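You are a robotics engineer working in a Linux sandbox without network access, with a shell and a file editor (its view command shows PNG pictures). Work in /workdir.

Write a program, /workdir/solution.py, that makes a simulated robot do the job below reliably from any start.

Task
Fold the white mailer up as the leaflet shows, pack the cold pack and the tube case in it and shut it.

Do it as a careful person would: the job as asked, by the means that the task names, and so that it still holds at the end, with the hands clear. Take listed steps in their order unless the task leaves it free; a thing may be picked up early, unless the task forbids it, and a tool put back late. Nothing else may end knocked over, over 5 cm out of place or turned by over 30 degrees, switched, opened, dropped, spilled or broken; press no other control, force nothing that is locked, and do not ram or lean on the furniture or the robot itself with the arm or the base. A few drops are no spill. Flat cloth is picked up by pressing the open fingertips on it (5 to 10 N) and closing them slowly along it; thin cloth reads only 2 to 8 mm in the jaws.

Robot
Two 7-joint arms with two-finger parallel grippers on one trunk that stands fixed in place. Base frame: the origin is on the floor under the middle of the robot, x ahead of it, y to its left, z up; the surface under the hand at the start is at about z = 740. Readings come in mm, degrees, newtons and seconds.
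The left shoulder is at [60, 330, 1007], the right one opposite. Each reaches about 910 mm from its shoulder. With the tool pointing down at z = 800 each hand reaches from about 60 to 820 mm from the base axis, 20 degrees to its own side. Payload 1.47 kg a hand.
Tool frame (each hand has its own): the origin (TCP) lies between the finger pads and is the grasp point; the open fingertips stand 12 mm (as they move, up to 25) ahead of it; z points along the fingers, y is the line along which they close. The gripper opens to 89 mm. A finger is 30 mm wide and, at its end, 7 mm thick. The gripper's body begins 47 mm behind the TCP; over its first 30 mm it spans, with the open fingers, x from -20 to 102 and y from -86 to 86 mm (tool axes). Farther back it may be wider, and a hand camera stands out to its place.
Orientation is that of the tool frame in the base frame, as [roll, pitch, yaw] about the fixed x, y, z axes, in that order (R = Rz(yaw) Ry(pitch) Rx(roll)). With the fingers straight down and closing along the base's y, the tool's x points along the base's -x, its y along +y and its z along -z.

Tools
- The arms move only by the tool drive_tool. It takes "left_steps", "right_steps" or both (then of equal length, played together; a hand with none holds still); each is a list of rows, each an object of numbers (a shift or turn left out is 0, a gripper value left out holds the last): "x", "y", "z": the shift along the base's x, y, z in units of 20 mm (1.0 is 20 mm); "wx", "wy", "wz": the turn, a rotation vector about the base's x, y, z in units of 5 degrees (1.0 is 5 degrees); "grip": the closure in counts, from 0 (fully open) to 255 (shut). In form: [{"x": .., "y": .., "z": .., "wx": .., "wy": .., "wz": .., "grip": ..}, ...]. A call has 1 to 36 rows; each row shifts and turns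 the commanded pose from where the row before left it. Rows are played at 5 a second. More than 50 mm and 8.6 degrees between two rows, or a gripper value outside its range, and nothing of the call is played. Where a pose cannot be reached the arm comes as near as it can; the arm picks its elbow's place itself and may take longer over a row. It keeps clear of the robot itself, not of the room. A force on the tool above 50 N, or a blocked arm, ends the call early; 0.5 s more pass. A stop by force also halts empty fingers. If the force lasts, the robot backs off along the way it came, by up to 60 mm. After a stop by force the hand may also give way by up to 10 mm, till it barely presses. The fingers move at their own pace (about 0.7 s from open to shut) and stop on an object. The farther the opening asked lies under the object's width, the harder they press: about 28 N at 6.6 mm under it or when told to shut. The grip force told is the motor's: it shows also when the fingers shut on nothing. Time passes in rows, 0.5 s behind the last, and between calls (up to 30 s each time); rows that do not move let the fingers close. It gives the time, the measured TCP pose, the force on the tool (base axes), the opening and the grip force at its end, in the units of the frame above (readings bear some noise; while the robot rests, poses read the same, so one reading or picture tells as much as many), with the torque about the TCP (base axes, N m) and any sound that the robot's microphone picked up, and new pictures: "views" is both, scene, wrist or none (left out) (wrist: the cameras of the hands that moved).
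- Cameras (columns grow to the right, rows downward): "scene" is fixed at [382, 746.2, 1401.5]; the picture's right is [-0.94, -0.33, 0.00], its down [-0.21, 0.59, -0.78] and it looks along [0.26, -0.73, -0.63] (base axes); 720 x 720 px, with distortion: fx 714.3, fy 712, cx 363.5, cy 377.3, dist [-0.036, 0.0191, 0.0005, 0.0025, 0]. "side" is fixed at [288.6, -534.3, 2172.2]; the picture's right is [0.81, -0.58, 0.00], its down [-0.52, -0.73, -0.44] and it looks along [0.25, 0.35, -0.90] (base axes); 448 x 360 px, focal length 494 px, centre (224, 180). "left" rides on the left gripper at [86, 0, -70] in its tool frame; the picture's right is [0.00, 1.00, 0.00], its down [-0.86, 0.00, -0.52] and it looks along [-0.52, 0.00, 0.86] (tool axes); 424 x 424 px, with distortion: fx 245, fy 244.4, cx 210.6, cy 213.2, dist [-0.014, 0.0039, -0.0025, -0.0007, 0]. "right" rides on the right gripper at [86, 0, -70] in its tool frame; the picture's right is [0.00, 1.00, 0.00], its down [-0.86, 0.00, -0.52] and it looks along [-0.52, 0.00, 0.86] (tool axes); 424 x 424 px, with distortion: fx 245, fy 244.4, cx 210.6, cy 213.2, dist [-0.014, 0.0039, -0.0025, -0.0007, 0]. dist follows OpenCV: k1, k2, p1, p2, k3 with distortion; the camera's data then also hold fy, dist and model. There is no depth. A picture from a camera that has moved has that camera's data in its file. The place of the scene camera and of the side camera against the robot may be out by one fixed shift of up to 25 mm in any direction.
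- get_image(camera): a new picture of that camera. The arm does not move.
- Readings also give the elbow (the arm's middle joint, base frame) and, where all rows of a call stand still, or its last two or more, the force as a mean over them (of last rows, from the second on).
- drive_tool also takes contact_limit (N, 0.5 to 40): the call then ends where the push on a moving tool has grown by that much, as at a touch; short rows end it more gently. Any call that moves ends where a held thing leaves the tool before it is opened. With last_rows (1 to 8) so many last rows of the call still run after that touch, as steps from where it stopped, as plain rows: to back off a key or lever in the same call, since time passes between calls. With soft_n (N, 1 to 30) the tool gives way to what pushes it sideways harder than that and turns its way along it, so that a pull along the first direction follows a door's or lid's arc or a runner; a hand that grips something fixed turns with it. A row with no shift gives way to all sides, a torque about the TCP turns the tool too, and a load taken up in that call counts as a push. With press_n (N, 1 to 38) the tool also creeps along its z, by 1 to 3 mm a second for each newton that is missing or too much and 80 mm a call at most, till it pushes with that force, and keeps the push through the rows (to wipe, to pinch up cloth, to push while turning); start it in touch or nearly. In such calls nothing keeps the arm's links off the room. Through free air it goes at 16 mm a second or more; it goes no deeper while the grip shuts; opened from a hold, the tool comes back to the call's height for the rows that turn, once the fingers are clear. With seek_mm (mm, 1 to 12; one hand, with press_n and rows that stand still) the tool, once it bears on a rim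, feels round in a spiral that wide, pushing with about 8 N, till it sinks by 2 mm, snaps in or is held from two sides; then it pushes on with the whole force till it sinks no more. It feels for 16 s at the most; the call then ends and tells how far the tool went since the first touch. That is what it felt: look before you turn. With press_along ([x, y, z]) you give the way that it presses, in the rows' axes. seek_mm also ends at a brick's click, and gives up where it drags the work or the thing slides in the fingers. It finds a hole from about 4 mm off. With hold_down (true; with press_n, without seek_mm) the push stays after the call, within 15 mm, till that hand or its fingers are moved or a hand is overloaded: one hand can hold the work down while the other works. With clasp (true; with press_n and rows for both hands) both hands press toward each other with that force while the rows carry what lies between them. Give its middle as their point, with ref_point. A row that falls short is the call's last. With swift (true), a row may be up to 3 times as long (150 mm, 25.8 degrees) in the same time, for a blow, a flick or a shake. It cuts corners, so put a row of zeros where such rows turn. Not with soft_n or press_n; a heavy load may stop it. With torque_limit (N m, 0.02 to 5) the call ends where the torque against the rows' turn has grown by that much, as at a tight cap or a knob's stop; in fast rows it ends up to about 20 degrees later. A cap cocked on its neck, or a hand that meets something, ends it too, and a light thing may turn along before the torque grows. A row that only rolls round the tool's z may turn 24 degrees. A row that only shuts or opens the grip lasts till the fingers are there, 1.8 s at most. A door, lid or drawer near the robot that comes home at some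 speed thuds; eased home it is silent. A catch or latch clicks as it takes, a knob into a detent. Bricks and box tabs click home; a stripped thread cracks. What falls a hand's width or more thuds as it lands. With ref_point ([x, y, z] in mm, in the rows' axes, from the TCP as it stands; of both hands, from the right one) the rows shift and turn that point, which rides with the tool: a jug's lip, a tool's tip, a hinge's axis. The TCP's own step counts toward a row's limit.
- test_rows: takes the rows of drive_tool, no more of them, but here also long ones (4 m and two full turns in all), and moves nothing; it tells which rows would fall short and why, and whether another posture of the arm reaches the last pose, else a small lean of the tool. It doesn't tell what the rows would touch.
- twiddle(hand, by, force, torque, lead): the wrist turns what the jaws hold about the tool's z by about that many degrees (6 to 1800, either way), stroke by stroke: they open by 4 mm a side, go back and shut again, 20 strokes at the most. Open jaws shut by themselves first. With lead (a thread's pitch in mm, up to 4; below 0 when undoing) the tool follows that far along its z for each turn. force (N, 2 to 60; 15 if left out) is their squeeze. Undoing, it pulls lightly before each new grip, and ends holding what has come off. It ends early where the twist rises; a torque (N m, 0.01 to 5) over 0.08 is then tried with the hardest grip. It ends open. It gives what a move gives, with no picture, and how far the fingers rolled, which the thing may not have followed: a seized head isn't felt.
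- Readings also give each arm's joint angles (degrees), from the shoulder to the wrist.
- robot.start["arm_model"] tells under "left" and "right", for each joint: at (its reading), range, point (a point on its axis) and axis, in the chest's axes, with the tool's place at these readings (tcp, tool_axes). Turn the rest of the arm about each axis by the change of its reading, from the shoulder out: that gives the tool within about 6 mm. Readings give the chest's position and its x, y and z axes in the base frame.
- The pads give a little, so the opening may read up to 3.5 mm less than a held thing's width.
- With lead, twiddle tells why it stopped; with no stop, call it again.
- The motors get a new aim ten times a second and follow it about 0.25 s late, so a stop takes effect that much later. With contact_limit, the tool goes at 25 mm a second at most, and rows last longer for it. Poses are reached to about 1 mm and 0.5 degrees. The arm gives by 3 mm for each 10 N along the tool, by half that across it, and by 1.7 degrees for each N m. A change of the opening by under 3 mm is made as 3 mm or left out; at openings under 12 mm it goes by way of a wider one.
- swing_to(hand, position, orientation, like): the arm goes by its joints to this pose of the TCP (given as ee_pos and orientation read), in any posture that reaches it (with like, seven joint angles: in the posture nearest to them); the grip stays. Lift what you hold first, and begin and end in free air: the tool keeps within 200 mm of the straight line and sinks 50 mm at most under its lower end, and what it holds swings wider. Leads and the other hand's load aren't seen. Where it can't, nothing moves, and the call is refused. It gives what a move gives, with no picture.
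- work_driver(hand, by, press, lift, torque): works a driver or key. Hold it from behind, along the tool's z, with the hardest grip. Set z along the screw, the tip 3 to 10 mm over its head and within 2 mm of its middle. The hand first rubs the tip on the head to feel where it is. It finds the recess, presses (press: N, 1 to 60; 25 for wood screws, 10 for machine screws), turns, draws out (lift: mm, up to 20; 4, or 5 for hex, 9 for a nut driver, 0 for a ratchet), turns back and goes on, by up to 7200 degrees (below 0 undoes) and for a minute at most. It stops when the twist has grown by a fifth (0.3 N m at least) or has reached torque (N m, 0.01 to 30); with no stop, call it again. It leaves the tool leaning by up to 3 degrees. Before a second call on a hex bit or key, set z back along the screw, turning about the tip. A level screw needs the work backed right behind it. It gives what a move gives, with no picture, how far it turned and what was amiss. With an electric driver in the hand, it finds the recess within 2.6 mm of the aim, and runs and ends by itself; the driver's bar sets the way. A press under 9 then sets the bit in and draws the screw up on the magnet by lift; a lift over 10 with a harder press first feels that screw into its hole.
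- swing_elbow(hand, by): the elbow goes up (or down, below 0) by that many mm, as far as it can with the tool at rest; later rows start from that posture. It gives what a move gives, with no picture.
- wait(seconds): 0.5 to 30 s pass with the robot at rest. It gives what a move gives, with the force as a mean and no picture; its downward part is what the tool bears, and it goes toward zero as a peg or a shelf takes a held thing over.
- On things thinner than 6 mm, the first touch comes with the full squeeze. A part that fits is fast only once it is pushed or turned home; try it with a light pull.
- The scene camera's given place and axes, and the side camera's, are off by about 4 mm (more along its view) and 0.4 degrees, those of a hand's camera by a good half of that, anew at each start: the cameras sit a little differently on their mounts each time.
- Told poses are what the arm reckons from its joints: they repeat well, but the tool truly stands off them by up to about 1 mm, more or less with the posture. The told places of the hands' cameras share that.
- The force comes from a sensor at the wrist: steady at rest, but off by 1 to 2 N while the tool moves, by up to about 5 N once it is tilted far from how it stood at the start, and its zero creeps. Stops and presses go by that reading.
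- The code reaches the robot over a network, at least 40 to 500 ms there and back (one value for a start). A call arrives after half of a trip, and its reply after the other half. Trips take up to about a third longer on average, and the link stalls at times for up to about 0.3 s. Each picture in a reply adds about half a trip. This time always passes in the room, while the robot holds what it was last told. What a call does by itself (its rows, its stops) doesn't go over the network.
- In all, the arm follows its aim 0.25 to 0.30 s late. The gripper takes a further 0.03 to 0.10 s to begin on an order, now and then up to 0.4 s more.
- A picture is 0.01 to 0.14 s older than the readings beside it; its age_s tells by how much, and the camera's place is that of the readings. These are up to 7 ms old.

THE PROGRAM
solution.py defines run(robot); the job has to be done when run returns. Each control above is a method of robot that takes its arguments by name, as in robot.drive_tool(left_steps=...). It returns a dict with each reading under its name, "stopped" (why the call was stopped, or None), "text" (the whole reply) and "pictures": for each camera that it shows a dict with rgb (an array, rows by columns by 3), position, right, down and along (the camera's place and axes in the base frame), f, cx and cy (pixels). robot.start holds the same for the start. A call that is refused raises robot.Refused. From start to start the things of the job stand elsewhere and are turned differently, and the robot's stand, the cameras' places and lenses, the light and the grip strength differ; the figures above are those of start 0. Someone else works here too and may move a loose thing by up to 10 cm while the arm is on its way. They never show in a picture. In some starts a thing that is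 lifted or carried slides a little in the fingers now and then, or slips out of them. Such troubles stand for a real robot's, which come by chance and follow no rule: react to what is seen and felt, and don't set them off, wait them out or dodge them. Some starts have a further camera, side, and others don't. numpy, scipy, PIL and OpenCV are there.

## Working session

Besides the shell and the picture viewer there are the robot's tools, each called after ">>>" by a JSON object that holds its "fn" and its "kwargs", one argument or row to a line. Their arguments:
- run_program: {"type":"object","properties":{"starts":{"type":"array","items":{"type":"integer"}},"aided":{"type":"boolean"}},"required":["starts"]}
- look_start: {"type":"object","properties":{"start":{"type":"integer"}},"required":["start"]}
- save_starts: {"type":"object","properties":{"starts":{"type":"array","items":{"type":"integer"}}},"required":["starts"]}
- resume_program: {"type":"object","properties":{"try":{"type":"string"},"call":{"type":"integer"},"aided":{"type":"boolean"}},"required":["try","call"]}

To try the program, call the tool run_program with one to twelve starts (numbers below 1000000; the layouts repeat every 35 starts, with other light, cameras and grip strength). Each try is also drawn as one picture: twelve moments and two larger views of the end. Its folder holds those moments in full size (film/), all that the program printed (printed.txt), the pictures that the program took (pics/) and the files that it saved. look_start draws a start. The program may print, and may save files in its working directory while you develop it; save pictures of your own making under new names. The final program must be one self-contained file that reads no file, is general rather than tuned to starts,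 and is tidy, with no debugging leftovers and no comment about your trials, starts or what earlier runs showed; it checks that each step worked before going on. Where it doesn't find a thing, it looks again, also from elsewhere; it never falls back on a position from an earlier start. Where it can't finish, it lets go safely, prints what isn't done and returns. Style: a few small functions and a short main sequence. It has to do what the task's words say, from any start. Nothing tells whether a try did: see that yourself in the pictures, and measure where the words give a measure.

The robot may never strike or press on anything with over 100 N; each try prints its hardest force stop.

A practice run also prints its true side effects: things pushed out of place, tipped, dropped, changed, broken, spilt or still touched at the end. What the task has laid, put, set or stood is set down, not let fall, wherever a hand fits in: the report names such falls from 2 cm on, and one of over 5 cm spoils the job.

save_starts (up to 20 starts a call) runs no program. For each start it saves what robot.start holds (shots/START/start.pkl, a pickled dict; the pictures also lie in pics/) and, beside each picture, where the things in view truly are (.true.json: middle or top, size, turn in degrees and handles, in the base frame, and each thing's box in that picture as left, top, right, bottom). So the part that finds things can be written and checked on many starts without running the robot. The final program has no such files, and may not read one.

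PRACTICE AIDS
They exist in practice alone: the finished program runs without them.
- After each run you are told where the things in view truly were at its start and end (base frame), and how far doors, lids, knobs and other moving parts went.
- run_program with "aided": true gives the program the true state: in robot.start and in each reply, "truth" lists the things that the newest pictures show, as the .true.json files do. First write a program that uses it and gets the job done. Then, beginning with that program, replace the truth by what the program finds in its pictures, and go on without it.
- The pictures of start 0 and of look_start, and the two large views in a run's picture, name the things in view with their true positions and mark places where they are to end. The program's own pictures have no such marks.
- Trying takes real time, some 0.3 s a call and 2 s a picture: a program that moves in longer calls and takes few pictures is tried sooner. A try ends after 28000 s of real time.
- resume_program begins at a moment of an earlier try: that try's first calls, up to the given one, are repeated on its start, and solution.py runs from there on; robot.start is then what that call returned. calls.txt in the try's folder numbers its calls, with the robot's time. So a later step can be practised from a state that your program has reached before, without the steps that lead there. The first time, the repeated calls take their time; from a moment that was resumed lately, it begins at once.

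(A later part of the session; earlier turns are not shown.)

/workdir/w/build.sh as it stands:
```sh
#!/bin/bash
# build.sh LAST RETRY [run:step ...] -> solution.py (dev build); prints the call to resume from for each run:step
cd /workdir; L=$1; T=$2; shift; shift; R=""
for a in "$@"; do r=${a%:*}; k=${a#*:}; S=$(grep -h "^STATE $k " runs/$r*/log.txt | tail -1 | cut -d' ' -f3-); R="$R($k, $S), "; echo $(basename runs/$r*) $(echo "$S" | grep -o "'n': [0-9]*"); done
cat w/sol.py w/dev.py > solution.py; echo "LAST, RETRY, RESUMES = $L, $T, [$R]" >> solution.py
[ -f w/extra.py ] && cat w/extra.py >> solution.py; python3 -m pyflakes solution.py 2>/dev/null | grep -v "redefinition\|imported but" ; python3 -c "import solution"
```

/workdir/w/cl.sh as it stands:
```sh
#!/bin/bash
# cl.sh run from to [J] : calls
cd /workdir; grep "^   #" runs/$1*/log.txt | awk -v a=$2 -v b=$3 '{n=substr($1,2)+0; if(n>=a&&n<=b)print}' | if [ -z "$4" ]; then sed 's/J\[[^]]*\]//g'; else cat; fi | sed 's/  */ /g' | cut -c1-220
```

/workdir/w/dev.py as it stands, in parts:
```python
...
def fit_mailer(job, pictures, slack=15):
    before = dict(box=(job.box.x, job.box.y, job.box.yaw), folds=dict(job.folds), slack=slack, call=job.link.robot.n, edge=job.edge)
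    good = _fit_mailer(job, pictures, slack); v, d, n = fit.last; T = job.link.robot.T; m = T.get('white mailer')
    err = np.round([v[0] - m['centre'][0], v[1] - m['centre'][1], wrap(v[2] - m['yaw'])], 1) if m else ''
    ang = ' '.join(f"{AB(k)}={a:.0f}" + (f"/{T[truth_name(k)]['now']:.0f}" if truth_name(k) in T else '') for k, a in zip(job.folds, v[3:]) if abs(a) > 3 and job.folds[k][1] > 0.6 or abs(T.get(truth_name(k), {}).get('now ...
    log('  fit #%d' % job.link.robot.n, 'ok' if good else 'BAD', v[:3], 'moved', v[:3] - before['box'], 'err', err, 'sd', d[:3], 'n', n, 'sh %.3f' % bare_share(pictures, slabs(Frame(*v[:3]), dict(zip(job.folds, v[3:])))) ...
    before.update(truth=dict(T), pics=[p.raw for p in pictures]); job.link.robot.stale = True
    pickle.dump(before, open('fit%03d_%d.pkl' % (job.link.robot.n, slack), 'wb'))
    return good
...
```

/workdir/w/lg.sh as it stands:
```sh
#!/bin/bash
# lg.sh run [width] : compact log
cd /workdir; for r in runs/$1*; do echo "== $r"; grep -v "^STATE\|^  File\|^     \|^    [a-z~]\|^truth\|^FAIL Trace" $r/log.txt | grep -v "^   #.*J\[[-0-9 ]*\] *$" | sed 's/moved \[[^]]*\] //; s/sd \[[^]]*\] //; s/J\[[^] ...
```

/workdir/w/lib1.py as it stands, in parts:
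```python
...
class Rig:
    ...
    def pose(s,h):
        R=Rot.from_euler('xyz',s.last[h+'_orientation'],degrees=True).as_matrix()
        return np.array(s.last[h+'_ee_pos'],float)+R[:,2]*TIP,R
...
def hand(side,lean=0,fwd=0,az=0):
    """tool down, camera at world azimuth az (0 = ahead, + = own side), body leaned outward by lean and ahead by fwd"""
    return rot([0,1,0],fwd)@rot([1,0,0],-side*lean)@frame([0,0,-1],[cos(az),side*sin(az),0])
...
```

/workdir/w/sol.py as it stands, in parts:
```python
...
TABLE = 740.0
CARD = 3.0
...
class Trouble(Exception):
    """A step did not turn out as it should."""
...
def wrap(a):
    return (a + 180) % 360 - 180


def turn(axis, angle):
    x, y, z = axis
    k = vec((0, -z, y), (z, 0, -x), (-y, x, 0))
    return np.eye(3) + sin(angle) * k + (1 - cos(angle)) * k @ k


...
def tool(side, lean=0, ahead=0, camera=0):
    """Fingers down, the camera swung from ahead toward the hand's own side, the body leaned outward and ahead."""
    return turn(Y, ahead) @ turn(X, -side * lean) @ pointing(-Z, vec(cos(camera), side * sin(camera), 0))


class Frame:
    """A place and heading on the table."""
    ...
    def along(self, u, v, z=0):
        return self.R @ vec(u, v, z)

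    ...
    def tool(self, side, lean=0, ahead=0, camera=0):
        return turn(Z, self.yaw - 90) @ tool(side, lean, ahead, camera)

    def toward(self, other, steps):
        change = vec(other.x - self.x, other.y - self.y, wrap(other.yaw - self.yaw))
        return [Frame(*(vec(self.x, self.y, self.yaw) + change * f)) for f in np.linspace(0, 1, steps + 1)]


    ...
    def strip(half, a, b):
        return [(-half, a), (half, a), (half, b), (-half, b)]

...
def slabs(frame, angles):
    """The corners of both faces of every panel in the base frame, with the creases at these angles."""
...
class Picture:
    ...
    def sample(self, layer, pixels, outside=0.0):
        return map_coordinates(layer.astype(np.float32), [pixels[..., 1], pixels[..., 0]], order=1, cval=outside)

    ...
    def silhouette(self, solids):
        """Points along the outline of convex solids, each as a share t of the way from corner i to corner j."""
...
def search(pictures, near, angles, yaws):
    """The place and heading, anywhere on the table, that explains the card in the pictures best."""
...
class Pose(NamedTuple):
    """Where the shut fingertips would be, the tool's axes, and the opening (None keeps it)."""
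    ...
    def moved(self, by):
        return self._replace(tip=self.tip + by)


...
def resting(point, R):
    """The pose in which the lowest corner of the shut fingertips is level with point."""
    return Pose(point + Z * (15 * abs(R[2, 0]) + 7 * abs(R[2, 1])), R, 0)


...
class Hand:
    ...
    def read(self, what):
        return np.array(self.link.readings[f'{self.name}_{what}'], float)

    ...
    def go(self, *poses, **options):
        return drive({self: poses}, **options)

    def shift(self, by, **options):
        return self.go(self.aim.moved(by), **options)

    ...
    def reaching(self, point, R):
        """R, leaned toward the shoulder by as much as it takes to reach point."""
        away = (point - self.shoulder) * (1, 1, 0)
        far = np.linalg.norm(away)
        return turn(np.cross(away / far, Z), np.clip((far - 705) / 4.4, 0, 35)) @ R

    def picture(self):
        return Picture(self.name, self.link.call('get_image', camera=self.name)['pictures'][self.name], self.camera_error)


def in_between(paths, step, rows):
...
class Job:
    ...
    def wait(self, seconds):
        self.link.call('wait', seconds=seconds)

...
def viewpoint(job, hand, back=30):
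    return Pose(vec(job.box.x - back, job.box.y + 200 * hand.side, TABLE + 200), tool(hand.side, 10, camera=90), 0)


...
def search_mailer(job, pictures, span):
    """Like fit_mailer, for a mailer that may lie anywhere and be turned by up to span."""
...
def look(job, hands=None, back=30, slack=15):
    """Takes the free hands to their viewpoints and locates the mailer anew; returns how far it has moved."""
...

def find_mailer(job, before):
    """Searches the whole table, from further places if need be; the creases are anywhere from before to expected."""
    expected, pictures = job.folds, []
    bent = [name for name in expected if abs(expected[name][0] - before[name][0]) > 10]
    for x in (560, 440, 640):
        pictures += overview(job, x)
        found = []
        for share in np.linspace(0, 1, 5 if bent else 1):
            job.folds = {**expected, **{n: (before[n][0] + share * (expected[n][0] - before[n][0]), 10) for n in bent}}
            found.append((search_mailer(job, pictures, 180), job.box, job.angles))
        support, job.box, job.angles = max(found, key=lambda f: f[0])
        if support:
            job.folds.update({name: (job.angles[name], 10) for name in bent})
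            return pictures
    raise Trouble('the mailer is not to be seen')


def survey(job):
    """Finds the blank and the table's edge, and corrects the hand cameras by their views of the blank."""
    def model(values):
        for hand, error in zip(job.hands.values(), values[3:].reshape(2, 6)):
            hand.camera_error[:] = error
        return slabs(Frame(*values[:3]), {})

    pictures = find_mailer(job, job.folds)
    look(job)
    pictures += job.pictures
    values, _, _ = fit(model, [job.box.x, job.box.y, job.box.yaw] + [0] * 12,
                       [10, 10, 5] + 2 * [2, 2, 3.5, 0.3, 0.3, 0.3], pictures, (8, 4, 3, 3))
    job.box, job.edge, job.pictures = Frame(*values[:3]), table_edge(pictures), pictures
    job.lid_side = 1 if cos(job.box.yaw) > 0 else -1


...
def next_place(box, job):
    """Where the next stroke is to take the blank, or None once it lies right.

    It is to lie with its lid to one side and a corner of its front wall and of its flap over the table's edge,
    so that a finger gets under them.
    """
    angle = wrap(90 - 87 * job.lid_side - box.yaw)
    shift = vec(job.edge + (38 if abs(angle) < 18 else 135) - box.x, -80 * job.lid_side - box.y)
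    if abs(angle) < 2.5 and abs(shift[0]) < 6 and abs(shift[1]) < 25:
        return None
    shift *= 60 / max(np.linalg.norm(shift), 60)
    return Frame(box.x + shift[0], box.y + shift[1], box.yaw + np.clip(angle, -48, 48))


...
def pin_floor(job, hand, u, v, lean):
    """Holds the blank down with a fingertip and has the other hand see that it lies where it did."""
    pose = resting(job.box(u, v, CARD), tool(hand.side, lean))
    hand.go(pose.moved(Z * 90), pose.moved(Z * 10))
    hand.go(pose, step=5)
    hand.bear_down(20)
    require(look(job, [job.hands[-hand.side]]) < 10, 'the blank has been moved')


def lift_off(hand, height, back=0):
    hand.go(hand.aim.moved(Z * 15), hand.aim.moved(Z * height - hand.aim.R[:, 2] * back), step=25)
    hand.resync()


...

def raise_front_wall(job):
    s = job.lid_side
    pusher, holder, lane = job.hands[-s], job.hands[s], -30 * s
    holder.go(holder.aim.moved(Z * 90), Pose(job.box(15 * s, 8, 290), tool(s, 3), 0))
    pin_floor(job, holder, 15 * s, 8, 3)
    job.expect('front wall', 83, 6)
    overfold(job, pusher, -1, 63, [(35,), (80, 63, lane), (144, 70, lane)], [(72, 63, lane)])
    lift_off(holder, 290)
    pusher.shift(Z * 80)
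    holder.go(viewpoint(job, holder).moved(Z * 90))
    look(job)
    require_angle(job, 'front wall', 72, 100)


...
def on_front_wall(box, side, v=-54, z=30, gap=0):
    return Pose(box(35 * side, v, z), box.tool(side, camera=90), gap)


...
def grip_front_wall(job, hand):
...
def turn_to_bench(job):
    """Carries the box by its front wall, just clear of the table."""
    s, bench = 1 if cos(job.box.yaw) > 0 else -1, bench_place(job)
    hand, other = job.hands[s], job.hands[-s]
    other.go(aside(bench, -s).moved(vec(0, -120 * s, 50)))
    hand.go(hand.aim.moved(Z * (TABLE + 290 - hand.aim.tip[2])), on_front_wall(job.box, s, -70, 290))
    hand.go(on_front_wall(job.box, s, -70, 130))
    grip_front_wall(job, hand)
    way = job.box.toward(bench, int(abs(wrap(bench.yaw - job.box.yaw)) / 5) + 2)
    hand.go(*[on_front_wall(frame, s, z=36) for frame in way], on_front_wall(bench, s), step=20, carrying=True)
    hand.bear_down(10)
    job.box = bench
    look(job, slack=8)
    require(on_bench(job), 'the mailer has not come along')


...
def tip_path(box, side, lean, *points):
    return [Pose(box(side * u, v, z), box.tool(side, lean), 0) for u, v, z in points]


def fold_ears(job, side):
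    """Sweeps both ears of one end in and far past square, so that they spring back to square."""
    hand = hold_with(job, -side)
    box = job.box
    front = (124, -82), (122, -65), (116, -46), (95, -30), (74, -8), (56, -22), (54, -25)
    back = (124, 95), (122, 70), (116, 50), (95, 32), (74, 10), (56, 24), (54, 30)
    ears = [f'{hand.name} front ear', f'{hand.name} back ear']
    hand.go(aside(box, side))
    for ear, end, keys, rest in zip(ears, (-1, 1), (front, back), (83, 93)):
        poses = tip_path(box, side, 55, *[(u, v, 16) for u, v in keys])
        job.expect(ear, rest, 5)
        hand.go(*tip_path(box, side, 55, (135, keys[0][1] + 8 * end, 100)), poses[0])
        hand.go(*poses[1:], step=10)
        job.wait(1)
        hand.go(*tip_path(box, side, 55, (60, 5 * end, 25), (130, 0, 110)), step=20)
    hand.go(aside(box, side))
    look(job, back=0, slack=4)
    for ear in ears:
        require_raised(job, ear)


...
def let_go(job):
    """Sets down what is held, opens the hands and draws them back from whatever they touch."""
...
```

```bash
cd /workdir; w/lg.sh 059_start4 170 | sed -n '2,36p' | grep -v "item\|Traceback\|^$\|During"; w/lg.sh 059_start13 170 | sed -n '2,36p' | grep -v "Traceback\|^$\|During"
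```

```text
 fit #5 ok [408.8 -42.5 -75.9] err [2.8 4.5 0.1] n 179 sh 0.000 
 fit #8 ok [404.6 -43.5 -75.6] err [-1.4 3.5 0.4] n 265 sh 0.000 
survey [406.5 -46.6 -75.4] edge 295.4 s 1 [array([ 0.4, 2.3, 1.3, -0.2, 0.3, -0.1]), array([ 0.7, 1.8, 2.3, -0.1, -0.3, 0.1])]
STEP 0 set_aside call 8 t 14.6
STEP 1 set_aside call 8 t 14.6
 in hand [ 0.2 -4.3 0.7] est [ 484.2 -464. 766.5] ([485.0, -465.0, 766.0], -6.0, 0)
STEP 2 raise_back_wall call 22 t 35.5
 fit #27 ok [406.8 -47.1 -75.4] err [ 0.8 -0.1 0.6] n 332 sh 0.000 
 fit #35 ok [418.6 -99.3 -32.2] err [ 0.6 -0.3 -0.2] n 345 sh 0.001 
 fit #42 ok [414.3 -91.2 -8.9] err [ 1.3 -0.2 0.1] n 332 sh 0.001 
 fit #49 ok [365.2 -83.2 -0.3] err [ 1.2 -0.2 -0.3] n 274 sh 0.001 
 fit #56 ok [333.6 -80.1 3.1] err [ 1.6 -0.1 0.1] n 243 sh 0.001 
 fit #61 ok [333.7 -79.6 3.3] err [ 0.7 -0.6 0.3] n 152 sh 0.000 
 fit #71 ok [337.1 -82. 3.4] err [ 2.1 1. -0.6] n 221 sh 0.001 BW=88/87 LBE=-12/-14 RBE=-11/-14
STEP 3 raise_front_wall call 71 t 183.3
 #73 drive t189 l [351 -73 932] F[-0.7 -0.3 0.1] w0.0 g23 stopped in row 5 (left hand): the force on the tool passed its limit at 50 N (the readings are from after the st
TROUBLE Trouble('stopped in row 5 (left hand): the force on the tool passed its limit at 50 N (the readings are from after the stop); the commanded pose is now the measur
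 fit #85 ok [337.2 -81.2 3.5] err [ 2.2 1.8 -0.5] n 139 sh 0.000 BW=84 LBE=-10/-14 RBE=-9
 fit #91 ok [337.2 -85. 3.6] err [ 0.2 -0. -0.4] n 91 sh 0.001 BW=80/79 LBE=-10/-13 RBE=-9/-13
 fit #102 ok [339.2 -83.1 2.7] err [ 1.2 -0.1 -0.3] n 229 sh 0.000 FW=83/82 BW=78/78 LBE=-12/-13 RBE=-12/-13
STEP 4 turn_to_bench call 102 t 279.3
 fit #112 ok [462.2 -4.1 90.7] err [-0.8 -0.1 0.7] n 109 sh 0.000 FW=90/90 BW=79/78 LBE=-9/-13 RBE=-11
STEP 5 fold_ears call 112 t 304.6
 #119 drive t323 r [ 416 -144 764] F[ 0.3 0.4 -0.3] w0.0 g23 stopped in row 10 (right hand): the force on the tool passed its limit at 54 N (the readings are from after t
TROUBLE Trouble('stopped in row 10 (right hand): the force on the tool passed its limit at 54 N (the readings are from after the stop); the commanded pose is now the meas
 fit #131 ok [489.9 36.8 -85. ] err [ -1.1 0.8 180. ] n 122 sh 0.001 FW=85/83 BW=84 LBE=-5/-5 RFE=-1/89
 fit #131 ok [489.9 36.5 -85. ] err [ -1.1 0.5 180. ] n 116 sh 0.001 FW=85/83 BW=84 LBE=-5/-5 RFE=21/89 RBE=17/-4
 fit #131 ok [490. 36.5 -85. ] err [ -1. 0.5 180. ] n 115 sh 0.001 FW=85/83 BW=84 LBE=-5/-5 RFE=42/89 RBE=42/-4
 fit #131 ok [490. 36.4 -85. ] err [ -1. 0.4 180. ] n 117 sh 0.001 FW=85/83 BW=84 LBE=-5/-5 RFE=62/89 RBE=67/-4
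 fit #131 ok [490. 36.4 -85. ] err [ -1. 0.4 180. ] n 117 sh 0.001 FW=85/83 BW=84 LBE=-5/-5 RFE=83/89 RBE=93/-4
 fit #134 BAD [492.1 36. -85. ] err [ 1.1 0. 180. ] n 108 sh 0.238 FW=85 BW=83 LBE=-9/-5 RFE=-1/89
 fit #5 ok [673.8 162.9 72.8] err [ 1.8 0.9 -0.2] n 205 sh 0.001 
 fit #8 ok [672.2 161.9 73. ] err [ 0.2 -0.1 0. ] n 265 sh 0.001 
survey [671.8 161.7 72.7] edge 446.1 s 1 [array([ 0.7, 0. , 3.2, -0.1, 0. , 0. ]), array([ 0.5, 1.1, 2.6, -0.1, -0. , 0.1])]
STEP 0 set_aside call 8 t 15.2
 item cold pack [608.9 383.4 62.6] ([608.0, 381.0, 748.0], -117.0, 0)
 item cold pack [608.9 383.4 62.2] ([608.0, 381.0, 748.0], -117.0, 0)
 in hand [ 0. -2.4 0.1] est [624. 480. 763.5] ([622.0, 477.0, 764.0], -117.0, 0)
 item cold pack [624.1 479.7 62.1] ([623.0, 477.0, 748.0], -117.0, 0)
STEP 1 set_aside call 22 t 37.6
 item tube case [ 582.3 -244.4 96. ] ([581.0, -244.0, 751.0], 96.0, 0)
 item tube case [ 581.4 -243.9 96. ] ([581.0, -244.0, 751.0], 96.0, 0)
 in hand [ 0.6 -5.8 1.3] est [ 692.1 -324.6 768. ] ([692.0, -324.0, 767.0], 96.0, 0)
 item tube case [ 691.9 -323.3 96.5] ([692.0, -324.0, 751.0], 96.0, 0)
STEP 2 raise_back_wall call 36 t 61.1
 fit #41 ok [672. 162. 72.7] err [ 0. -0. -0.3] n 309 sh 0.001 
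 fit #49 ok [644.8 91.7 21.8] err [-0.2 -0.3 -0.2] n 352 sh 0.001 
 fit #56 ok [612.5 29.2 -1.7] err [-0.5 -0.8 0.3] n 367 sh 0.001 
 fit #63 ok [569.2 -14.4 2.3] err [ 0.2 -1.4 0.3] n 336 sh 0.001 
 fit #70 ok [518. -57.7 2.4] err [-0. -0.7 0.4] n 329 sh 0.001 
 fit #77 ok [479.9 -84.5 2.8] err [-0.1 -0.5 -0.2] n 320 sh 0.001 
 fit #82 ok [480.6 -83.6 2.8] err [-0.4 -0.6 -0.2] n 172 sh 0.000 
 fit #92 ok [483.4 -85.3 2.5] err [-0.6 -0.3 0.5] n 323 sh 0.000 BW=87/86 LBE=-12/-13 RBE=-10/-13
STEP 3 raise_front_wall call 92 t 231.9
 fit #98 ok [485.2 -87.3 2.7] err [-0.8 -0.3 0.7] n 161 sh 0.001 BW=81/80 LBE=-11/-13 RBE=-10/-13
 fit #109 ok [486.1 -85.7 1.6] err [-0.9 -0.7 0.6] n 299 sh 0.000 FW=83/82 BW=79/79 LBE=-11/-13 RBE=-10/-13
STEP 4 turn_to_bench call 109 t 303.8
TROUBLE Trouble('left hand out of reach, approached as far as the arm can: row 15 (row 15: the arm is stretched; short by 19.0 mm and 6.0 degrees)')
 fit #122 ok [ 488.4 -85. -178.6] err [ 1.4 0. -179.6] n 115 sh 0.000 FW=77/82 BW=81/79 LBE=-9/-13 RBE=-9
TROUBLE Trouble('the front wall is not in the jaws')
 fit #140 ok [ 402.8 17.7 -179. ] err [ -81.2 70.7 -179. ] n 51 sh 0.010 FW=83/76 BW=83 FLAP=0/35 LBE=-8 RBE=-9
TROUBLE Trouble('the front wall is not in the jaws')
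 fit #158 BAD [ 423.3 -23. -324.3] err [-60.7 30. 35.7] n 9 sh 0.006 FW=83/76 BW=82 FLAP=0/35 LBE=-9 RBE=-9
 fit #163 BAD [ 424.7 -25.2 -323.5] err [-59.3 27.8 36.5] n 19 sh 0.007 FW=83/76 BW=84 FLAP=0/35 LBE=-9 RBE=-9
 fit #168 BAD [ 429.1 -28.4 -328.8] err [-54.9 24.6 31.2] n 15 sh 0.023 FW=83/76 BW=83 FLAP=0/35 LBE=-9 RBE=-9
<run_path>.Trouble: the front wall is not in the jaws
```

```bash
cd /workdir
python3 - <<'E'
import re
s=open('w/sol.py').read()
def rep(a,b,n=1):
    global s
    assert s.count(a)==n,(s.count(a),a)
    s=s.replace(a,b)
rep("""        far = np.linalg.norm(away)
        return turn(np.cross(away / far, Z), np.clip((far - 705) / 4.4, 0, 35)) @ R
""","""        far = np.linalg.norm(away)
        reach = 707 - (point[2] - TABLE + 47) ** 2 / 1250
        return turn(np.cross(away / far, Z), np.clip((far - reach) / 4.4, 0, 35)) @ R

    def within_reach(self, pose):
        return pose._replace(R=self.reaching(pose.tip, pose.R))
""")
rep("-80 * job.lid_side - box.y","-55 * job.lid_side - box.y")
rep("""    pose = resting(job.box(u, v, CARD), tool(hand.side, lean))
    hand.go(pose.moved(Z * 90), pose.moved(Z * 10))
    hand.go(pose, step=5)
""","""    pose = resting(job.box(u, v, CARD), tool(hand.side, lean))
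    hand.go(pose.moved(job.box.along(0, -33, 90)), pose.moved(job.box.along(0, -33, 10)), pose.moved(Z * 10))
    hand.go(pose, step=5)
""")
rep("""    holder.go(holder.aim.moved(Z * 90), Pose(job.box(15 * s, 8, 290), tool(s, 3), 0))
    pin_floor""","""    over_lid(job, holder, tool(s, 3))
    pin_floor""")
rep("""def raise_front_wall(job):
""","""def over_lid(job, hand, R):
    \"\"\"Takes the hand from its side of the table over the raised lid.\"\"\"
    high = Pose(job.box(0, -25, 280), R, 0)
    hand.go(hand.aim.moved(Z * (high.tip[2] - hand.aim.tip[2])), hand.within_reach(high))


def raise_front_wall(job):
""")
rep("""    lift_off(holder, 290)
    pusher.shift(Z * 80)
    holder.go(viewpoint(job, holder).moved(Z * 90))
""","""    lift_off(holder, 100)
    pusher.shift(Z * 80)
    over_lid(job, holder, holder.aim.R)
    holder.go(viewpoint(job, holder).moved(Z * 80))
""")
rep("""    hand.go(hand.aim.moved(Z * (TABLE + 290 - hand.aim.tip[2])), on_front_wall(job.box, s, -70, 290))
    hand.go(on_front_wall(job.box, s, -70, 130))
    grip_front_wall(job, hand)
    way = job.box.toward(bench, int(abs(wrap(bench.yaw - job.box.yaw)) / 5) + 2)
""","""    over_lid(job, hand, job.box.tool(s, camera=90))
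    grip_front_wall(job, hand)
    way = job.box.toward(bench, int(abs(wrap(bench.yaw - job.box.yaw)) / 5) + 2)
    job.box = way[len(way) // 2]
""")
rep("""        hand.go(*tip_path(box, side, 55, (135, keys[0][1] + 8 * end, 100)), poses[0])
        hand.go(*poses[1:], step=10)
        job.wait(1)
        hand.go(*tip_path(box, side, 55, (60, 5 * end, 25), (130, 0, 110)), step=20)
""","""        hand.go(*tip_path(box, side, 55, (165, keys[0][1], 35)), poses[0])
        hand.go(*poses[1:], step=10)
        job.wait(1)
        hand.go(*tip_path(box, side, 55, (60, 5 * end, 25), (130, 0, 110), (170, 0, 100)), step=20)
""")
rep('''def find_mailer(job, before):
    """Searches the whole table, from further places if need be; the creases are anywhere from before to expected."""''','''def find_mailer(job, before, span=64):
    """Searches the whole table, from further places if need be; the creases are anywhere from before to expected."""''')
rep("found.append((search_mailer(job, pictures, 180), job.box, job.angles))","found.append((search_mailer(job, pictures, span), job.box, job.angles))")
rep("    pictures = find_mailer(job, job.folds)\n","    pictures = find_mailer(job, job.folds, 180)\n")
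open('w/sol.py','w').write(s)
d=open('w/dev.py').read()
d=d.replace("'n', n, 'sh %.3f'","'n', n, '/', sum(np.isfinite(p.sample(p.ground, p.silhouette(slabs(Frame(*v[:3]), dict(zip(job.folds, v[3:]))))[3], np.nan)).sum() for p in pictures), 'sh %.3f'")
open('w/dev.py','w').write(d)
E
w/build.sh 20 True
```

```text
(no output)
```

```bash
cd /workdir; cat > w/ed.py <<'E'
class Ed:
    def __init__(s, f='/workdir/w/sol.py'): s.f=f; s.s=open(f).read()
    def __call__(s,a,b,n=1):
        assert s.s.count(a)==n,(s.s.count(a),a)
        s.s=s.s.replace(a,b); open(s.f,'w').write(s.s)
    def func(s,name,new):
        import re
        m=re.search(r'^def %s\(.*?(?=^\S|\Z)'%name, s.s[:], re.S|re.M)
        start=m.start(); m2=re.compile(r'^\S',re.M).search(s.s, start+4)
        end=m2.start() if m2 else len(s.s)
        s.s=s.s[:start]+(new.strip('\n')+'\n\n\n' if new else '')+s.s[end:]; s.s=s.s.rstrip('\n')+'\n'; open(s.f,'w').write(s.s)
rep=Ed()
E
cd w; python3 - <<'E'
from ed import rep
rep("def find_mailer(job, before, span=64):","def find_mailer(job, before):")
rep("    expected, pictures = job.folds, []\n","    expected, pictures, span = job.folds, [], 64 if job.lid_side else 180\n")
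rep("find_mailer(job, job.folds, 180)","find_mailer(job, job.folds)")
rep.func('attempt','''
def attempt(job, step, *args):
    """Does a step; after trouble it lets go, finds the mailer again and starts the step over."""
    before = dict(job.folds)
    for again in range(4):
        try:
            if again:
                find_mailer(job, before)
                look(job)
            return step(job, *args)
        except Trouble as trouble:
            print(f'{step.__name__}: {trouble}')
            let_go(job)
    raise Trouble(step.__name__.replace('_', ' '))
''')
E
cd ..; w/build.sh 20 True
```

```text
(no output)
```

>>> {"fn": "run_program", "kwargs": {
  "starts": [4,6,2],
  "aided": true
}}

```text
start 4: the program ran to its end; ended at 194 s after 110 calls; force stops 0; side effects: mailer flap is still touched; picture: runs/060_start4/film.png
truly, at the start (base frame, mm): white mailer middle [406.0, -47.0, 741.0], turned -76.0 degrees; cold pack middle [601.0, 326.0, 748.0], turned 172.0 degrees; white mailer inside top [410.0, -46.0, 743.0], turned -76.0 degrees; tube case middle [483.0, -349.0, 751.0], turned -6.0 degrees; white mailer right inner wall middle [454.0, -235.0, 741.0], turned to 0.0 degrees (shut 90.0, open 0.0); white mailer right wall top middle [446.0, -201.0, 741.0], turned to 0.0 degrees (shut 90.0, open 0.0); white mailer right front ear middle [353.0, -178.0, 741.0], turned to -0.0 degrees (shut 90.0, open 0.0); white mailer right outer wall middle [437.0, -168.0, 741.0], turned to -0.0 degrees (shut 90.0, open 0.0); white mailer left outer wall middle [375.0, 74.0, 741.0], turned to -0.0 degrees (shut 90.0, open 0.0); white mailer left wall top middle [366.0, 108.0, 741.0], turned to 0.0 degrees (shut 90.0,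 open 0.0); white mailer left inner wall middle [357.0, 141.0, 741.0], turned to 0.0 degrees (shut 90.0, open 0.0); white mailer left back ear middle [459.0, 85.0, 741.0], turned to 0.0 degrees (shut 90.0, open 0.0); white mailer left front ear middle [296.0, 42.0, 741.0], turned to -0.0 degrees (shut 90.0, open 0.0); white mailer right back ear middle [516.0, -136.0, 741.0], turned to 0.0 degrees (shut 90.0, open 0.0); white mailer front wall middle [323.0, -68.0, 741.0], turned to 0.0 degrees (shut 90.0, open 0.0); white mailer back wall middle [489.0, -25.0, 741.0], turned to -0.0 degrees (shut 90.0, open 0.0)
truly, at the end (base frame, mm): white mailer middle [329.0, -63.0, 745.0], turned 3.0 degrees; cold pack middle [601.0, 326.0, 748.0], turned 172.0 degrees; white mailer inside top [329.0, -59.0, 746.0], turned 3.0 degrees; tube case middle [486.0, -465.0, 751.0], turned -6.0 degrees; white mailer tuck flap middle [315.0, 185.0, 772.0], turned to 1.4 degrees (shut 90.0, open 0.0); white mailer left lid wing middle [215.0, 100.0, 761.0], turned to 0.2 degrees (shut 90.0, open 0.0); white mailer lid middle [320.0, 106.0, 761.0], turned to 2.5 degrees (shut 90.0, open 0.0); white mailer right lid wing middle [425.0, 112.0, 761.0], turned to 0.2 degrees (shut 90.0, open 0.0); white mailer back wall middle [324.0, 23.0, 750.0], turned to 2.7 degrees (shut 90.0, open 0.0); white mailer left back ear middle [211.0, 15.0, 750.0], turned to 0.7 degrees (shut 90.0, open 0.0); white mailer right back ear middle [438.0, 27.0, 750.0], turned to 0.2 degrees (shut 90.0, open 0.0); white mailer front wall middle [334.0, -148.0, 742.0], turned to 2.2 degrees (shut 90.0, open 0.0); white mailer left front ear middle [220.0, -153.0, 742.0], turned to 0.2 degrees (shut 90.0, open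 0.0); white mailer left outer wall middle [204.0, -70.0, 745.0], turned to 0.2 degrees (shut 90.0, open 0.0); white mailer right front ear middle [448.0, -140.0, 742.0], turned to 0.1 degrees (shut 90.0, open 0.0); white mailer left wall top middle [170.0, -72.0, 745.0], turned to -0.0 degrees (shut 90.0, open 0.0)
truly, parts that move: white mailer right inner wall turns from 90 (shut) to 0 (open) degrees: 0 at the start, 0 to 0 on the way, -0 at the end; white mailer right wall top turns from 90 (shut) to 0 (open) degrees: 0 at the start, 0 to 0.1 on the way, 0 at the end; white mailer right front ear turns from 90 (shut) to 0 (open) degrees: -0 at the start, -0 to 0.1 on the way, 0.1 at the end; white mailer right outer wall turns from 90 (shut) to 0 (open) degrees: -0 at the start, -0 to -0 on the way, 0 at the end; white mailer left outer wall turns from 90 (shut) to 0 (open) degrees: -0 at the start, -0 to 0.3 on the way, 0.2 at the end; white mailer left wall top turns from 90 (shut) to 0 (open) degrees: 0 at the start, 0 to 0 on the way, -0 at the end; white mailer left inner wall turns from 90 (shut) to 0 (open) degrees: 0 at the start, 0 to 0 on the way, -0 at the end; white mailer left back ear turns from 90 (shut) to 0 (open) degrees: 0 at the start, 0 to 0.8 on the way, 0.7 at the end
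raise_back_wall: stopped in row 8 (right hand): the arm was blocked (forearm on the robot's body); the commanded pose is now the measured one
raise_back_wall: stopped (right hand): the arm was blocked (forearm on the robot's body); the commanded pose is now the measured one
raise_back_wall: stopped (right hand): the arm was blocked (arm near the robot's body); the commanded pose is now the measured one
raise_back_wall: left hand out of reach, approached as far as the arm can: row 5 (row 5: the arm would meet the robot's body; short by 5.0 mm and 0.0 degrees)
FAIL ['STEP 2 raise_back_wall call 22 t 35.5'] Trouble('raise back wall') | if RETRY: attempt(job, *step)

start 6: the program ran to its end; ended at 636 s after 289 calls; force stops 0; side effects: none; picture: runs/060_start6/film.png
truly, at the start (base frame, mm): white mailer middle [684.0, -31.0, 741.0], turned 70.0 degrees; cold pack middle [783.0, 398.0, 748.0], turned -28.0 degrees; white mailer inside top [680.0, -30.0, 743.0], turned 70.0 degrees; tube case middle [761.0, -389.0, 751.0], turned -24.0 degrees
truly, at the end (base frame, mm): white mailer middle [604.0, 1.0, 741.0], turned 91.0 degrees; cold pack middle [783.0, 398.0, 748.0], turned -28.0 degrees; white mailer inside top [600.0, 1.0, 743.0], turned 91.0 degrees; tube case middle [761.0, -389.0, 751.0], turned -24.0 degrees; white mailer tuck flap middle [505.0, -1.0, 921.0], turned to 50.1 degrees (shut 90.0, open 0.0); white mailer right lid wing middle [541.0, 79.0, 862.0], turned to 96.3 degrees (shut 90.0, open 0.0); white mailer left lid wing middle [544.0, -83.0, 862.0], turned to 89.0 degrees (shut 90.0, open 0.0); white mailer lid middle [522.0, -1.0, 850.0], turned to -30.0 degrees (shut 90.0, open 0.0); white mailer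 right wall top middle [602.0, 91.0, 805.0], turned to 80.1 degrees (shut 90.0, open 0.0); white mailer front wall middle [658.0, 2.0, 773.0], turned to 90.4 degrees (shut 90.0, open 0.0); white mailer left wall top middle [606.0, -89.0, 805.0], turned to 80.2 degrees (shut 90.0, open 0.0); white mailer right front ear middle [632.0, 92.0, 771.0], turned to 89.5 degrees (shut 90.0, open 0.0); white mailer right inner wall middle [603.0, 87.0, 775.0], turned to 99.1 degrees (shut 90.0, open 0.0); white mailer right outer wall middle [602.0, 94.0, 773.0], turned to 89.6 degrees (shut 90.0, open 0.0); white mailer left front ear middle [636.0, -89.0, 771.0], turned to 89.5 degrees (shut 90.0, open 0.0); white mailer left inner wall middle [606.0, -85.0, 775.0], turned to 99.1 degrees (shut 90.0, open 0.0)
truly, parts that move: white mailer left inner wall turns from 90 (shut) to 0 (open) degrees: 0 at the start, 0 to 107.7 on the way, 99.1 at the end; white mailer left wall top turns from 90 (shut) to 0 (open) degrees: 0 at the start, 0 to 99.2 on the way, 80.2 at the end; white mailer left outer wall turns from 90 (shut) to 0 (open) degrees: -0 at the start, -0.4 to 90.3 on the way, 89.6 at the end; white mailer left back ear turns from 90 (shut) to 0 (open) degrees: 0 at the start, -25 to 164.7 on the way, 89.5 at the end; white mailer left front ear turns from 90 (shut) to 0 (open) degrees: -0 at the start, -4.8 to 160.3 on the way, 89.5 at the end; white mailer left lid wing turns from 90 (shut) to 0 (open) degrees: 0 at the start, -5.8 to 172 on the way, 89 at the end; white mailer right lid wing turns from 90 (shut) to 0 (open) degrees: 0 at the start, 0 to 172 on the way, 96.3 at the end; white mailer right back ear turns from 90 (shut) to 0 (open) degrees: 0 at the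 start, -25 to 167.1 on the way, 89.5 at the end
pack: left hand out of reach, approached as far as the arm can: row 6 (row 6: the arm is stretched; short by 8.0 mm and 0.0 degrees)
pack: left hand out of reach, approached as far as the arm can: row 6 (row 6: the arm is stretched; short by 9.0 mm and 0.0 degrees)
pack: left hand out of reach, approached as far as the arm can: row 6 (row 6: the arm is stretched; short by 9.0 mm and 0.0 degrees)
pack: left hand out of reach, approached as far as the arm can: row 6 (row 6: the arm is stretched; short by 8.0 mm and 0.0 degrees)
FAIL ['STEP 14 pack call 219 t 544.6'] Trouble('pack') | if RETRY: attempt(job, *step)

start 2: the program ran to its end; ended at 669 s after 310 calls; force stops 0; side effects: none; picture: runs/060_start2/film.png
truly, at the start (base frame, mm): white mailer middle [548.0, -116.0, 741.0], turned 146.0 degrees; cold pack middle [652.0, 297.0, 748.0], turned -84.0 degrees; white mailer inside top [546.0, -119.0, 743.0], turned 146.0 degrees; tube case middle [652.0, -489.0, 751.0], turned -12.0 degrees; white mailer right front ear middle [502.0, 18.0, 741.0], turned to -0.0 degrees (shut 90.0, open 0.0); white mailer right wall top middle [416.0, -25.0, 741.0], turned to -0.0 degrees (shut 90.0, open 0.0); white mailer right inner wall middle [388.0, -6.0, 741.0], turned to -0.0 degrees (shut 90.0, open 0.0); white mailer right outer wall middle [445.0, -45.0, 741.0], turned to -0.0 degrees (shut 90.0, open 0.0); white mailer front wall middle [596.0, -45.0, 741.0], turned to 0.0 degrees (shut 90.0, open 0.0); white mailer right back ear middle [407.0, -121.0, 741.0], turned to 0.0 degrees (shut 90.0, open 0.0); white mailer back wall middle [499.0, -186.0, 741.0], turned to -0.0 degrees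 (shut 90.0, open 0.0); white mailer right lid wing middle [365.0, -196.0, 741.0], turned to 0.0 degrees (shut 90.0, open 0.0); white mailer left front ear middle [689.0, -111.0, 741.0], turned to -0.0 degrees (shut 90.0, open 0.0); white mailer left outer wall middle [651.0, -186.0, 741.0], turned to -0.0 degrees (shut 90.0, open 0.0); white mailer lid middle [452.0, -255.0, 741.0], turned to -0.0 degrees (shut 90.0, open 0.0); white mailer left back ear middle [594.0, -249.0, 741.0], turned to 0.0 degrees (shut 90.0, open 0.0)
truly, at the end (base frame, mm): white mailer middle [494.0, -1.0, 741.0], turned 91.0 degrees; cold pack middle [498.0, -2.0, 751.0], turned -89.0 degrees; white mailer inside top [490.0, -1.0, 743.0], turned 91.0 degrees; tube case middle [497.0, 1.0, 771.0], turned -89.0 degrees; white mailer right wall top middle [493.0, 90.0, 805.0], turned to 80.0 degrees (shut 90.0, open 0.0); white mailer left wall top middle [495.0, -91.0, 805.0], turned to 80.6 degrees (shut 90.0, open 0.0); white mailer right outer wall middle [493.0, 93.0, 773.0], turned to 89.6 degrees (shut 90.0, open 0.0); white mailer left outer wall middle [495.0, -94.0, 773.0], turned to 89.6 degrees (shut 90.0, open 0.0); white mailer right lid wing middle [492.0, 82.0, 779.0], turned to 89.3 degrees (shut 90.0, open 0.0); white mailer left back ear middle [466.0, -91.0, 771.0], turned to 89.5 degrees (shut 90.0, open 0.0); white mailer right back ear middle [464.0, 89.0, 771.0], turned to 89.5 degrees (shut 90.0, open 0.0); white mailer right inner wall middle [493.0, 86.0, 775.0], turned to 99.3 degrees (shut 90.0, open 0.0); white mailer left lid wing middle [494.0, -80.0, 779.0], turned to 95.8 degrees (shut 90.0, open 0.0); white mailer left inner wall middle [495.0, -87.0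, 775.0], turned to 98.6 degrees (shut 90.0, open 0.0); white mailer right front ear middle [524.0, 90.0, 772.0], turned to 89.5 degrees (shut 90.0, open 0.0); white mailer left front ear middle [526.0, -90.0, 772.0], turned to 89.5 degrees (shut 90.0, open 0.0)
truly, parts that move: white mailer right front ear turns from 90 (shut) to 0 (open) degrees: -0 at the start, -6.6 to 158.8 on the way, 89.5 at the end; white mailer right wall top turns from 90 (shut) to 0 (open) degrees: -0 at the start, -0 to 99.4 on the way, 80 at the end; white mailer right inner wall turns from 90 (shut) to 0 (open) degrees: -0 at the start, -0 to 110 on the way, 99.3 at the end; white mailer right outer wall turns from 90 (shut) to 0 (open) degrees: -0 at the start, -0.4 to 90.4 on the way, 89.6 at the end; white mailer front wall turns from 90 (shut) to 0 (open) degrees: 0 at the start, 0 to 138 on the way, 89.2 at the end; white mailer right back ear turns from 90 (shut) to 0 (open) degrees: 0 at the start, -22.8 to 168.4 on the way, 89.5 at the end; white mailer back wall turns from 90 (shut) to 0 (open) degrees: -0 at the start, -0.1 to 144.6 on the way, 91.2 at the end; white mailer right lid wing turns from 90 (shut) to 0 (open) degrees: 0 at the start, -8.3 to 172 on the way, 89.3 at the end
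done; calls 310
```

```bash
cd /workdir; w/lg.sh 060_start2 190 | sed -n '22,100p' | cut -c1-150; w/cl.sh 060_start4 56 68 J | cut -c1-170
```

```text
 fit #88 ok [439.7 56.5 179. ] err [-1.3 -0.5 -0. ] n 257 / 346 sh 0.001 FW=83/82 BW=81/80 LBE=-10/-10 RBE=-9/-10
STEP 4 turn_to_bench call 88 t 231.9
 fit #97 ok [491. 0.5 89.6] err [-3. -0.5 -0.4] n 108 / 134 sh 0.001 FW=90/90 BW=79/78 LBE=-8 RBE=-9/-10
STEP 5 fold_ears call 97 t 255.4
 fit #109 ok [493.9 0.3 90.1] err [-1.1 -0.7 0.1] n 135 / 157 sh 0.000 FW=90/90 BW=77/76 LFE=83/82 LBE=93/92 RBE=-9/-10
STEP 6 fold_ears call 109 t 282.8
 fit #115 ok [493.7 -0.6 90.2] err [-0.3 -0.6 0.2] n 266 / 307 sh 0.001 FW=84 BW=77 LFE=83/82 LBE=93/92 RBE=-9/-10
 fit #122 ok [492.9 -1.4 90.8] err [-2.1 -0.4 0.8] n 116 / 133 sh 0.001 FW=90/90 BW=77/77 LFE=83/82 LBE=93/92 RBE=-8
 fit #134 ok [495.3 -2.5 91. ] err [-0.7 -1.5 1. ] n 139 / 157 sh 0.001 FW=91/91 BW=77/77 LFE=83/82 LBE=93/92 RFE=83/80 RBE=93/91
STEP 7 raise_side_wall call 134 t 331.4
 fit #142 ok [494.5 -1.9 90.7] err [-0.5 -0.9 0.7] n 121 / 140 sh 0.000 FW=90/90 BW=77/76 LFE=83/82 LBE=93/92 RFE=83/86 RBE=93/91 ROW=20/20
STEP 8 roll_side_wall call 142 t 349.9
 fit #148 ok [494.1 -1.6 90.8] err [-0.9 -0.6 0.8] n 97 / 122 sh 0.004 FW=90/90 BW=86/85 LFE=83/82 LBE=93/92 RFE=83/86 RBE=93/90 ROW=20/19
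 #157 drive t396 r [500 -92 787] F[-12.3 -5. 26.9] w9.6 g23 heard: click, click
 fit #162 ok [493.4 -0.9 91. ] err [-1.6 -0.9 1. ] n 56 / 93 sh 0.005 FW=90/91 BW=89/88 LFE=83/82 LBE=93/92
STEP 9 raise_side_wall call 162 t 405.1
 fit #168 ok [493.9 -1. 90.3] err [-1.1 -1. 0.3] n 171 / 242 sh 0.004 FW=91 BW=89 LFE=83/82 LBE=93/92
 fit #175 ok [495. -0.7 90.2] err [ 0. -0.7 0.2] n 106 / 127 sh 0.001 FW=90/90 BW=90/88 LFE=83/82 LBE=93/92
 fit #183 ok [494.7 -0.7 90.1] err [-0.3 -1.7 0.1] n 92 / 118 sh 0.000 FW=90/90 BW=89/88 LFE=83/86 LBE=93/92 LOW=20
STEP 10 roll_side_wall call 183 t 440.6
 #187 drive t455 l [500 82 786] F[1. 0.6 2. ] w24.8 g7 stopped in row 5 (left hand): the held thing left the tool; the commanded pose is now the measu
 #193 drive t464 l [501 90 785] F[-9.4 8.1 24. ] w9.6 g19 heard: click, click
 fit #198 ok [495.9 0. 89.8] err [-1.1 -1. -0.2] n 83 / 98 sh 0.001 FW=90/90 BW=90/89
STEP 11 fold_flap call 198 t 472.9
 fit #206 ok [495.3 2. 90.3] err [-0.7 -0. 0.3] n 112 / 129 sh 0.003 FW=91/90 BW=89/89 FLAP=60
STEP 12 fold_wing call 206 t 495.0
 fit #212 ok [495.9 0.5 90.5] err [-0.1 0.5 0.5] n 106 / 126 sh 0.003 FW=91/90 BW=89/89 FLAP=52 LW=93
STEP 13 fold_wing call 212 t 511.8
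 fit #218 ok [495.6 -0.2 90.3] err [-0.4 -0.2 0.3] n 168 / 217 sh 0.003 FW=91 BW=90 FLAP=55/51 LW=94/89
 fit #225 ok [494.5 -1.8 91. ] err [-1.5 -0.8 1. ] n 51 / 95 sh 0.003 FW=90/90 BW=89/89 FLAP=55 LW=94/89
 fit #232 ok [494.9 -1.5 91.1] err [-2.1 -0.5 1.1] n 75 / 102 sh 0.001 FW=90/90 BW=89/89 LID=-30 FLAP=55 LW=94/89 RW=94
STEP 14 pack call 232 t 550.4
 fit #238 ok [495.9 -1.9 90.2] err [-1.1 -0.9 0.2] n 254 / 294 sh 0.001 FW=91 BW=89 LID=-31 FLAP=52/49 LW=93/89 RW=93/96
 item cold pack None ([652.0, 318.0, 748.0], -84.0, 0)
 item cold pack [647.9 309.4 97.3] ([652.0, 318.0, 748.0], -84.0, 0)
 item cold pack [651.3 320.1 96.8] ([652.0, 318.0, 748.0], -84.0, 0)
 in hand [-1.1 0.9 -1.1] est [651.5 319. 760.1] ([651.0, 318.0, 764.0], -83.0, 0)
 fit #252 ok [494.9 -2. 91. ] err [-2.1 -1. 1. ] n 113 / 145 sh 0.001 FW=90/90 BW=89/89 LID=-30/-30 FLAP=50/49 LW=94/89 RW=93/96
 in hand [-1.6 1. -0.8] est [603.5 88. 764.4] ([603.0, 87.0, 769.0], -89.0, 1)
 fit #260 ok [491.9 -1.2 90.7] err [-1.1 -1.2 0.7] n 253 / 297 sh 0.001 FW=91/90 BW=89/89 LID=-31/-30 FLAP=52/49 LW=93/89 RW=93/96
 item cold pack [495.8 -2.6 91.1] ([496.0, -2.0, 751.0], -89.0, 0)
STEP 15 pack call 263 t 593.9
 fit #266 ok [491.9 -1.2 90.8] err [-1.1 -1.2 0.8] n 255 / 295 sh 0.001 FW=91/90 BW=89 LID=-31/-30 FLAP=52/49 LW=93/89 RW=93/96
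 item tube case None ([652.0, -489.0, 751.0], -12.0, 0)
 item tube case [ 672. -447.5 117.9] ([652.0, -489.0, 751.0], -12.0, 0)
 item tube case [ 653.2 -489.1 168.8] ([652.0, -489.0, 751.0], -12.0, 0)
 item tube case [ 652.5 -487.4 169. ] ([652.0, -489.0, 751.0], -12.0, 0)
 in hand [ 0.6 -6.2 1.1] est [ 653.1 -487.6 768.4] ([652.0, -489.0, 767.0], -11.0, 0)
 fit #282 ok [491.9 -0.8 90.5] err [-1.1 -0.8 0.5] n 141 / 155 sh 0.000 FW=90/90 BW=89/89 LID=-30/-30 FLAP=55/49 LW=93/89 RW=94/96
 in hand [ 1.3 -6.2 1.3] est [601.1 -90.3 767. ] ([601.0, -89.0, 766.0], -90.0, 1)
 #285 drive t624 r [495 1 791] F[-0.1 0.1 0.4] w48.0 g27 stopped in row 7 (right hand): the force on the tool changed by as much as was asked; the com
 fit #291 ok [492. -1.1 90.8] err [-1. -1.1 0.8] n 234 / 291 sh 0.000 FW=91/90 BW=89/89 LID=-31/-30 FLAP=52/49 LW=93/89 RW=93/96
 item tube case [494.8 0.4 91.3] ([496.0, 1.0, 771.0], -90.0, 0)
STEP 16 shut_lid call 294 t 637.2
 fit #297 ok [491.7 -0.6 91. ] err [-1.3 -0.6 1. ] n 177 / 218 sh 0.003 FW=91/90 BW=89 LID=-29/-30 FLAP=55/49 LW=92/89 RW=94/96
 #306 drive t666 l [490 107 856] F[0. 0.2 0.5] w40.0 g0 stopped in row 3 (left hand): the held thing left the tool; the commanded pose is now the meas
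 fit #310 ok [494.2 -0.9 91.1] err [0.2 0.1 0.1] n 212 / 278 sh 0.003 FW=91 BW=90 LID=87 FLAP=90 LW=94/89 RW=94/96
 #56 drive t110 r [ 364 -139 768] F[-0.3 0.7 2.9] w9.5 g0 J[-60 -95 87 149 100 100 -27] 
 #57 drive t111 r [ 364 -142 772] F[0.1 0.5 0.1] w10.1 g0 J[-60 -95 87 149 99 100 -27] stopped in row 2 (right hand): the arm was blocked (forearm on the robot's body); t
 #58 swing t113 l [ 551 300 1083] F[-0.4 0.3 -0.1] w10.1 g0 J[ 6 -13 -2 118 -2 55 5] 
 #59 swing t114 r [ 364 -142 771] F[ 0.3 0.5 -0.2] w10.1 g0 J[-60 -95 87 149 99 100 -28] stopped (right hand): the arm was blocked (forearm on the robot's body); the comm
 #60 wait t116 l [ 551 300 1083] F[-0.2 0.3 0. ] w10.1 g0 J[ 6 -13 -2 118 -2 55 5] r [ 364 -142 771] F[ 0.1 0.1 -0.3] w10.1 g0 J[-60 -95 87 149 99 100 -28] 
 #61 drive t118 l [ 551 300 1083] F[-0.2 0.2 -0.1] w20.0 g0 J[ 6 -13 -2 118 -2 55 5] 
 #62 drive t119 l [ 527 299 1148] F[-0.4 0.1 -0.3] w20.0 g0 J[ 6 -17 -2 111 -2 66 5] 
 #63 drive t120 l [ 527 300 1149] F[-0.2 -0.1 -0.2] w20.0 g0 J[ 6 -17 -2 111 -2 66 5] 
 #64 drive t122 r [ 364 -142 771] F[ 0.1 0.2 -0.2] w20.0 g0 J[-60 -95 87 149 99 100 -28] 
 #65 drive t123 r [ 364 -144 783] F[ 0.1 0.3 -0.1] w20.0 g0 J[-60 -94 85 149 96 100 -28] stopped in row 3 (right hand): the arm was blocked (arm near the robot's body); t
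 #66 swing t124 r [ 363 -144 783] F[ 0.4 0.3 -0.2] w20.0 g0 J[-60 -94 85 149 96 100 -28] stopped (right hand): the arm was blocked (arm near the robot's body); the comman
 #67 wait t125 l [ 527 300 1149] F[-0.2 0. -0.1] w20.0 g0 J[ 6 -17 -2 111 -2 66 5] r [ 363 -144 783] F[ 0.1 -0.1 -0.1] w20.0 g0 J[-60 -94 85 149 96 100 -28] 
 #68 drive t127 l [ 527 300 1149] F[-0.3 -0.1 -0.1] w30.1 g0 J[ 6 -17 -2 111 -2 66 5] 
```

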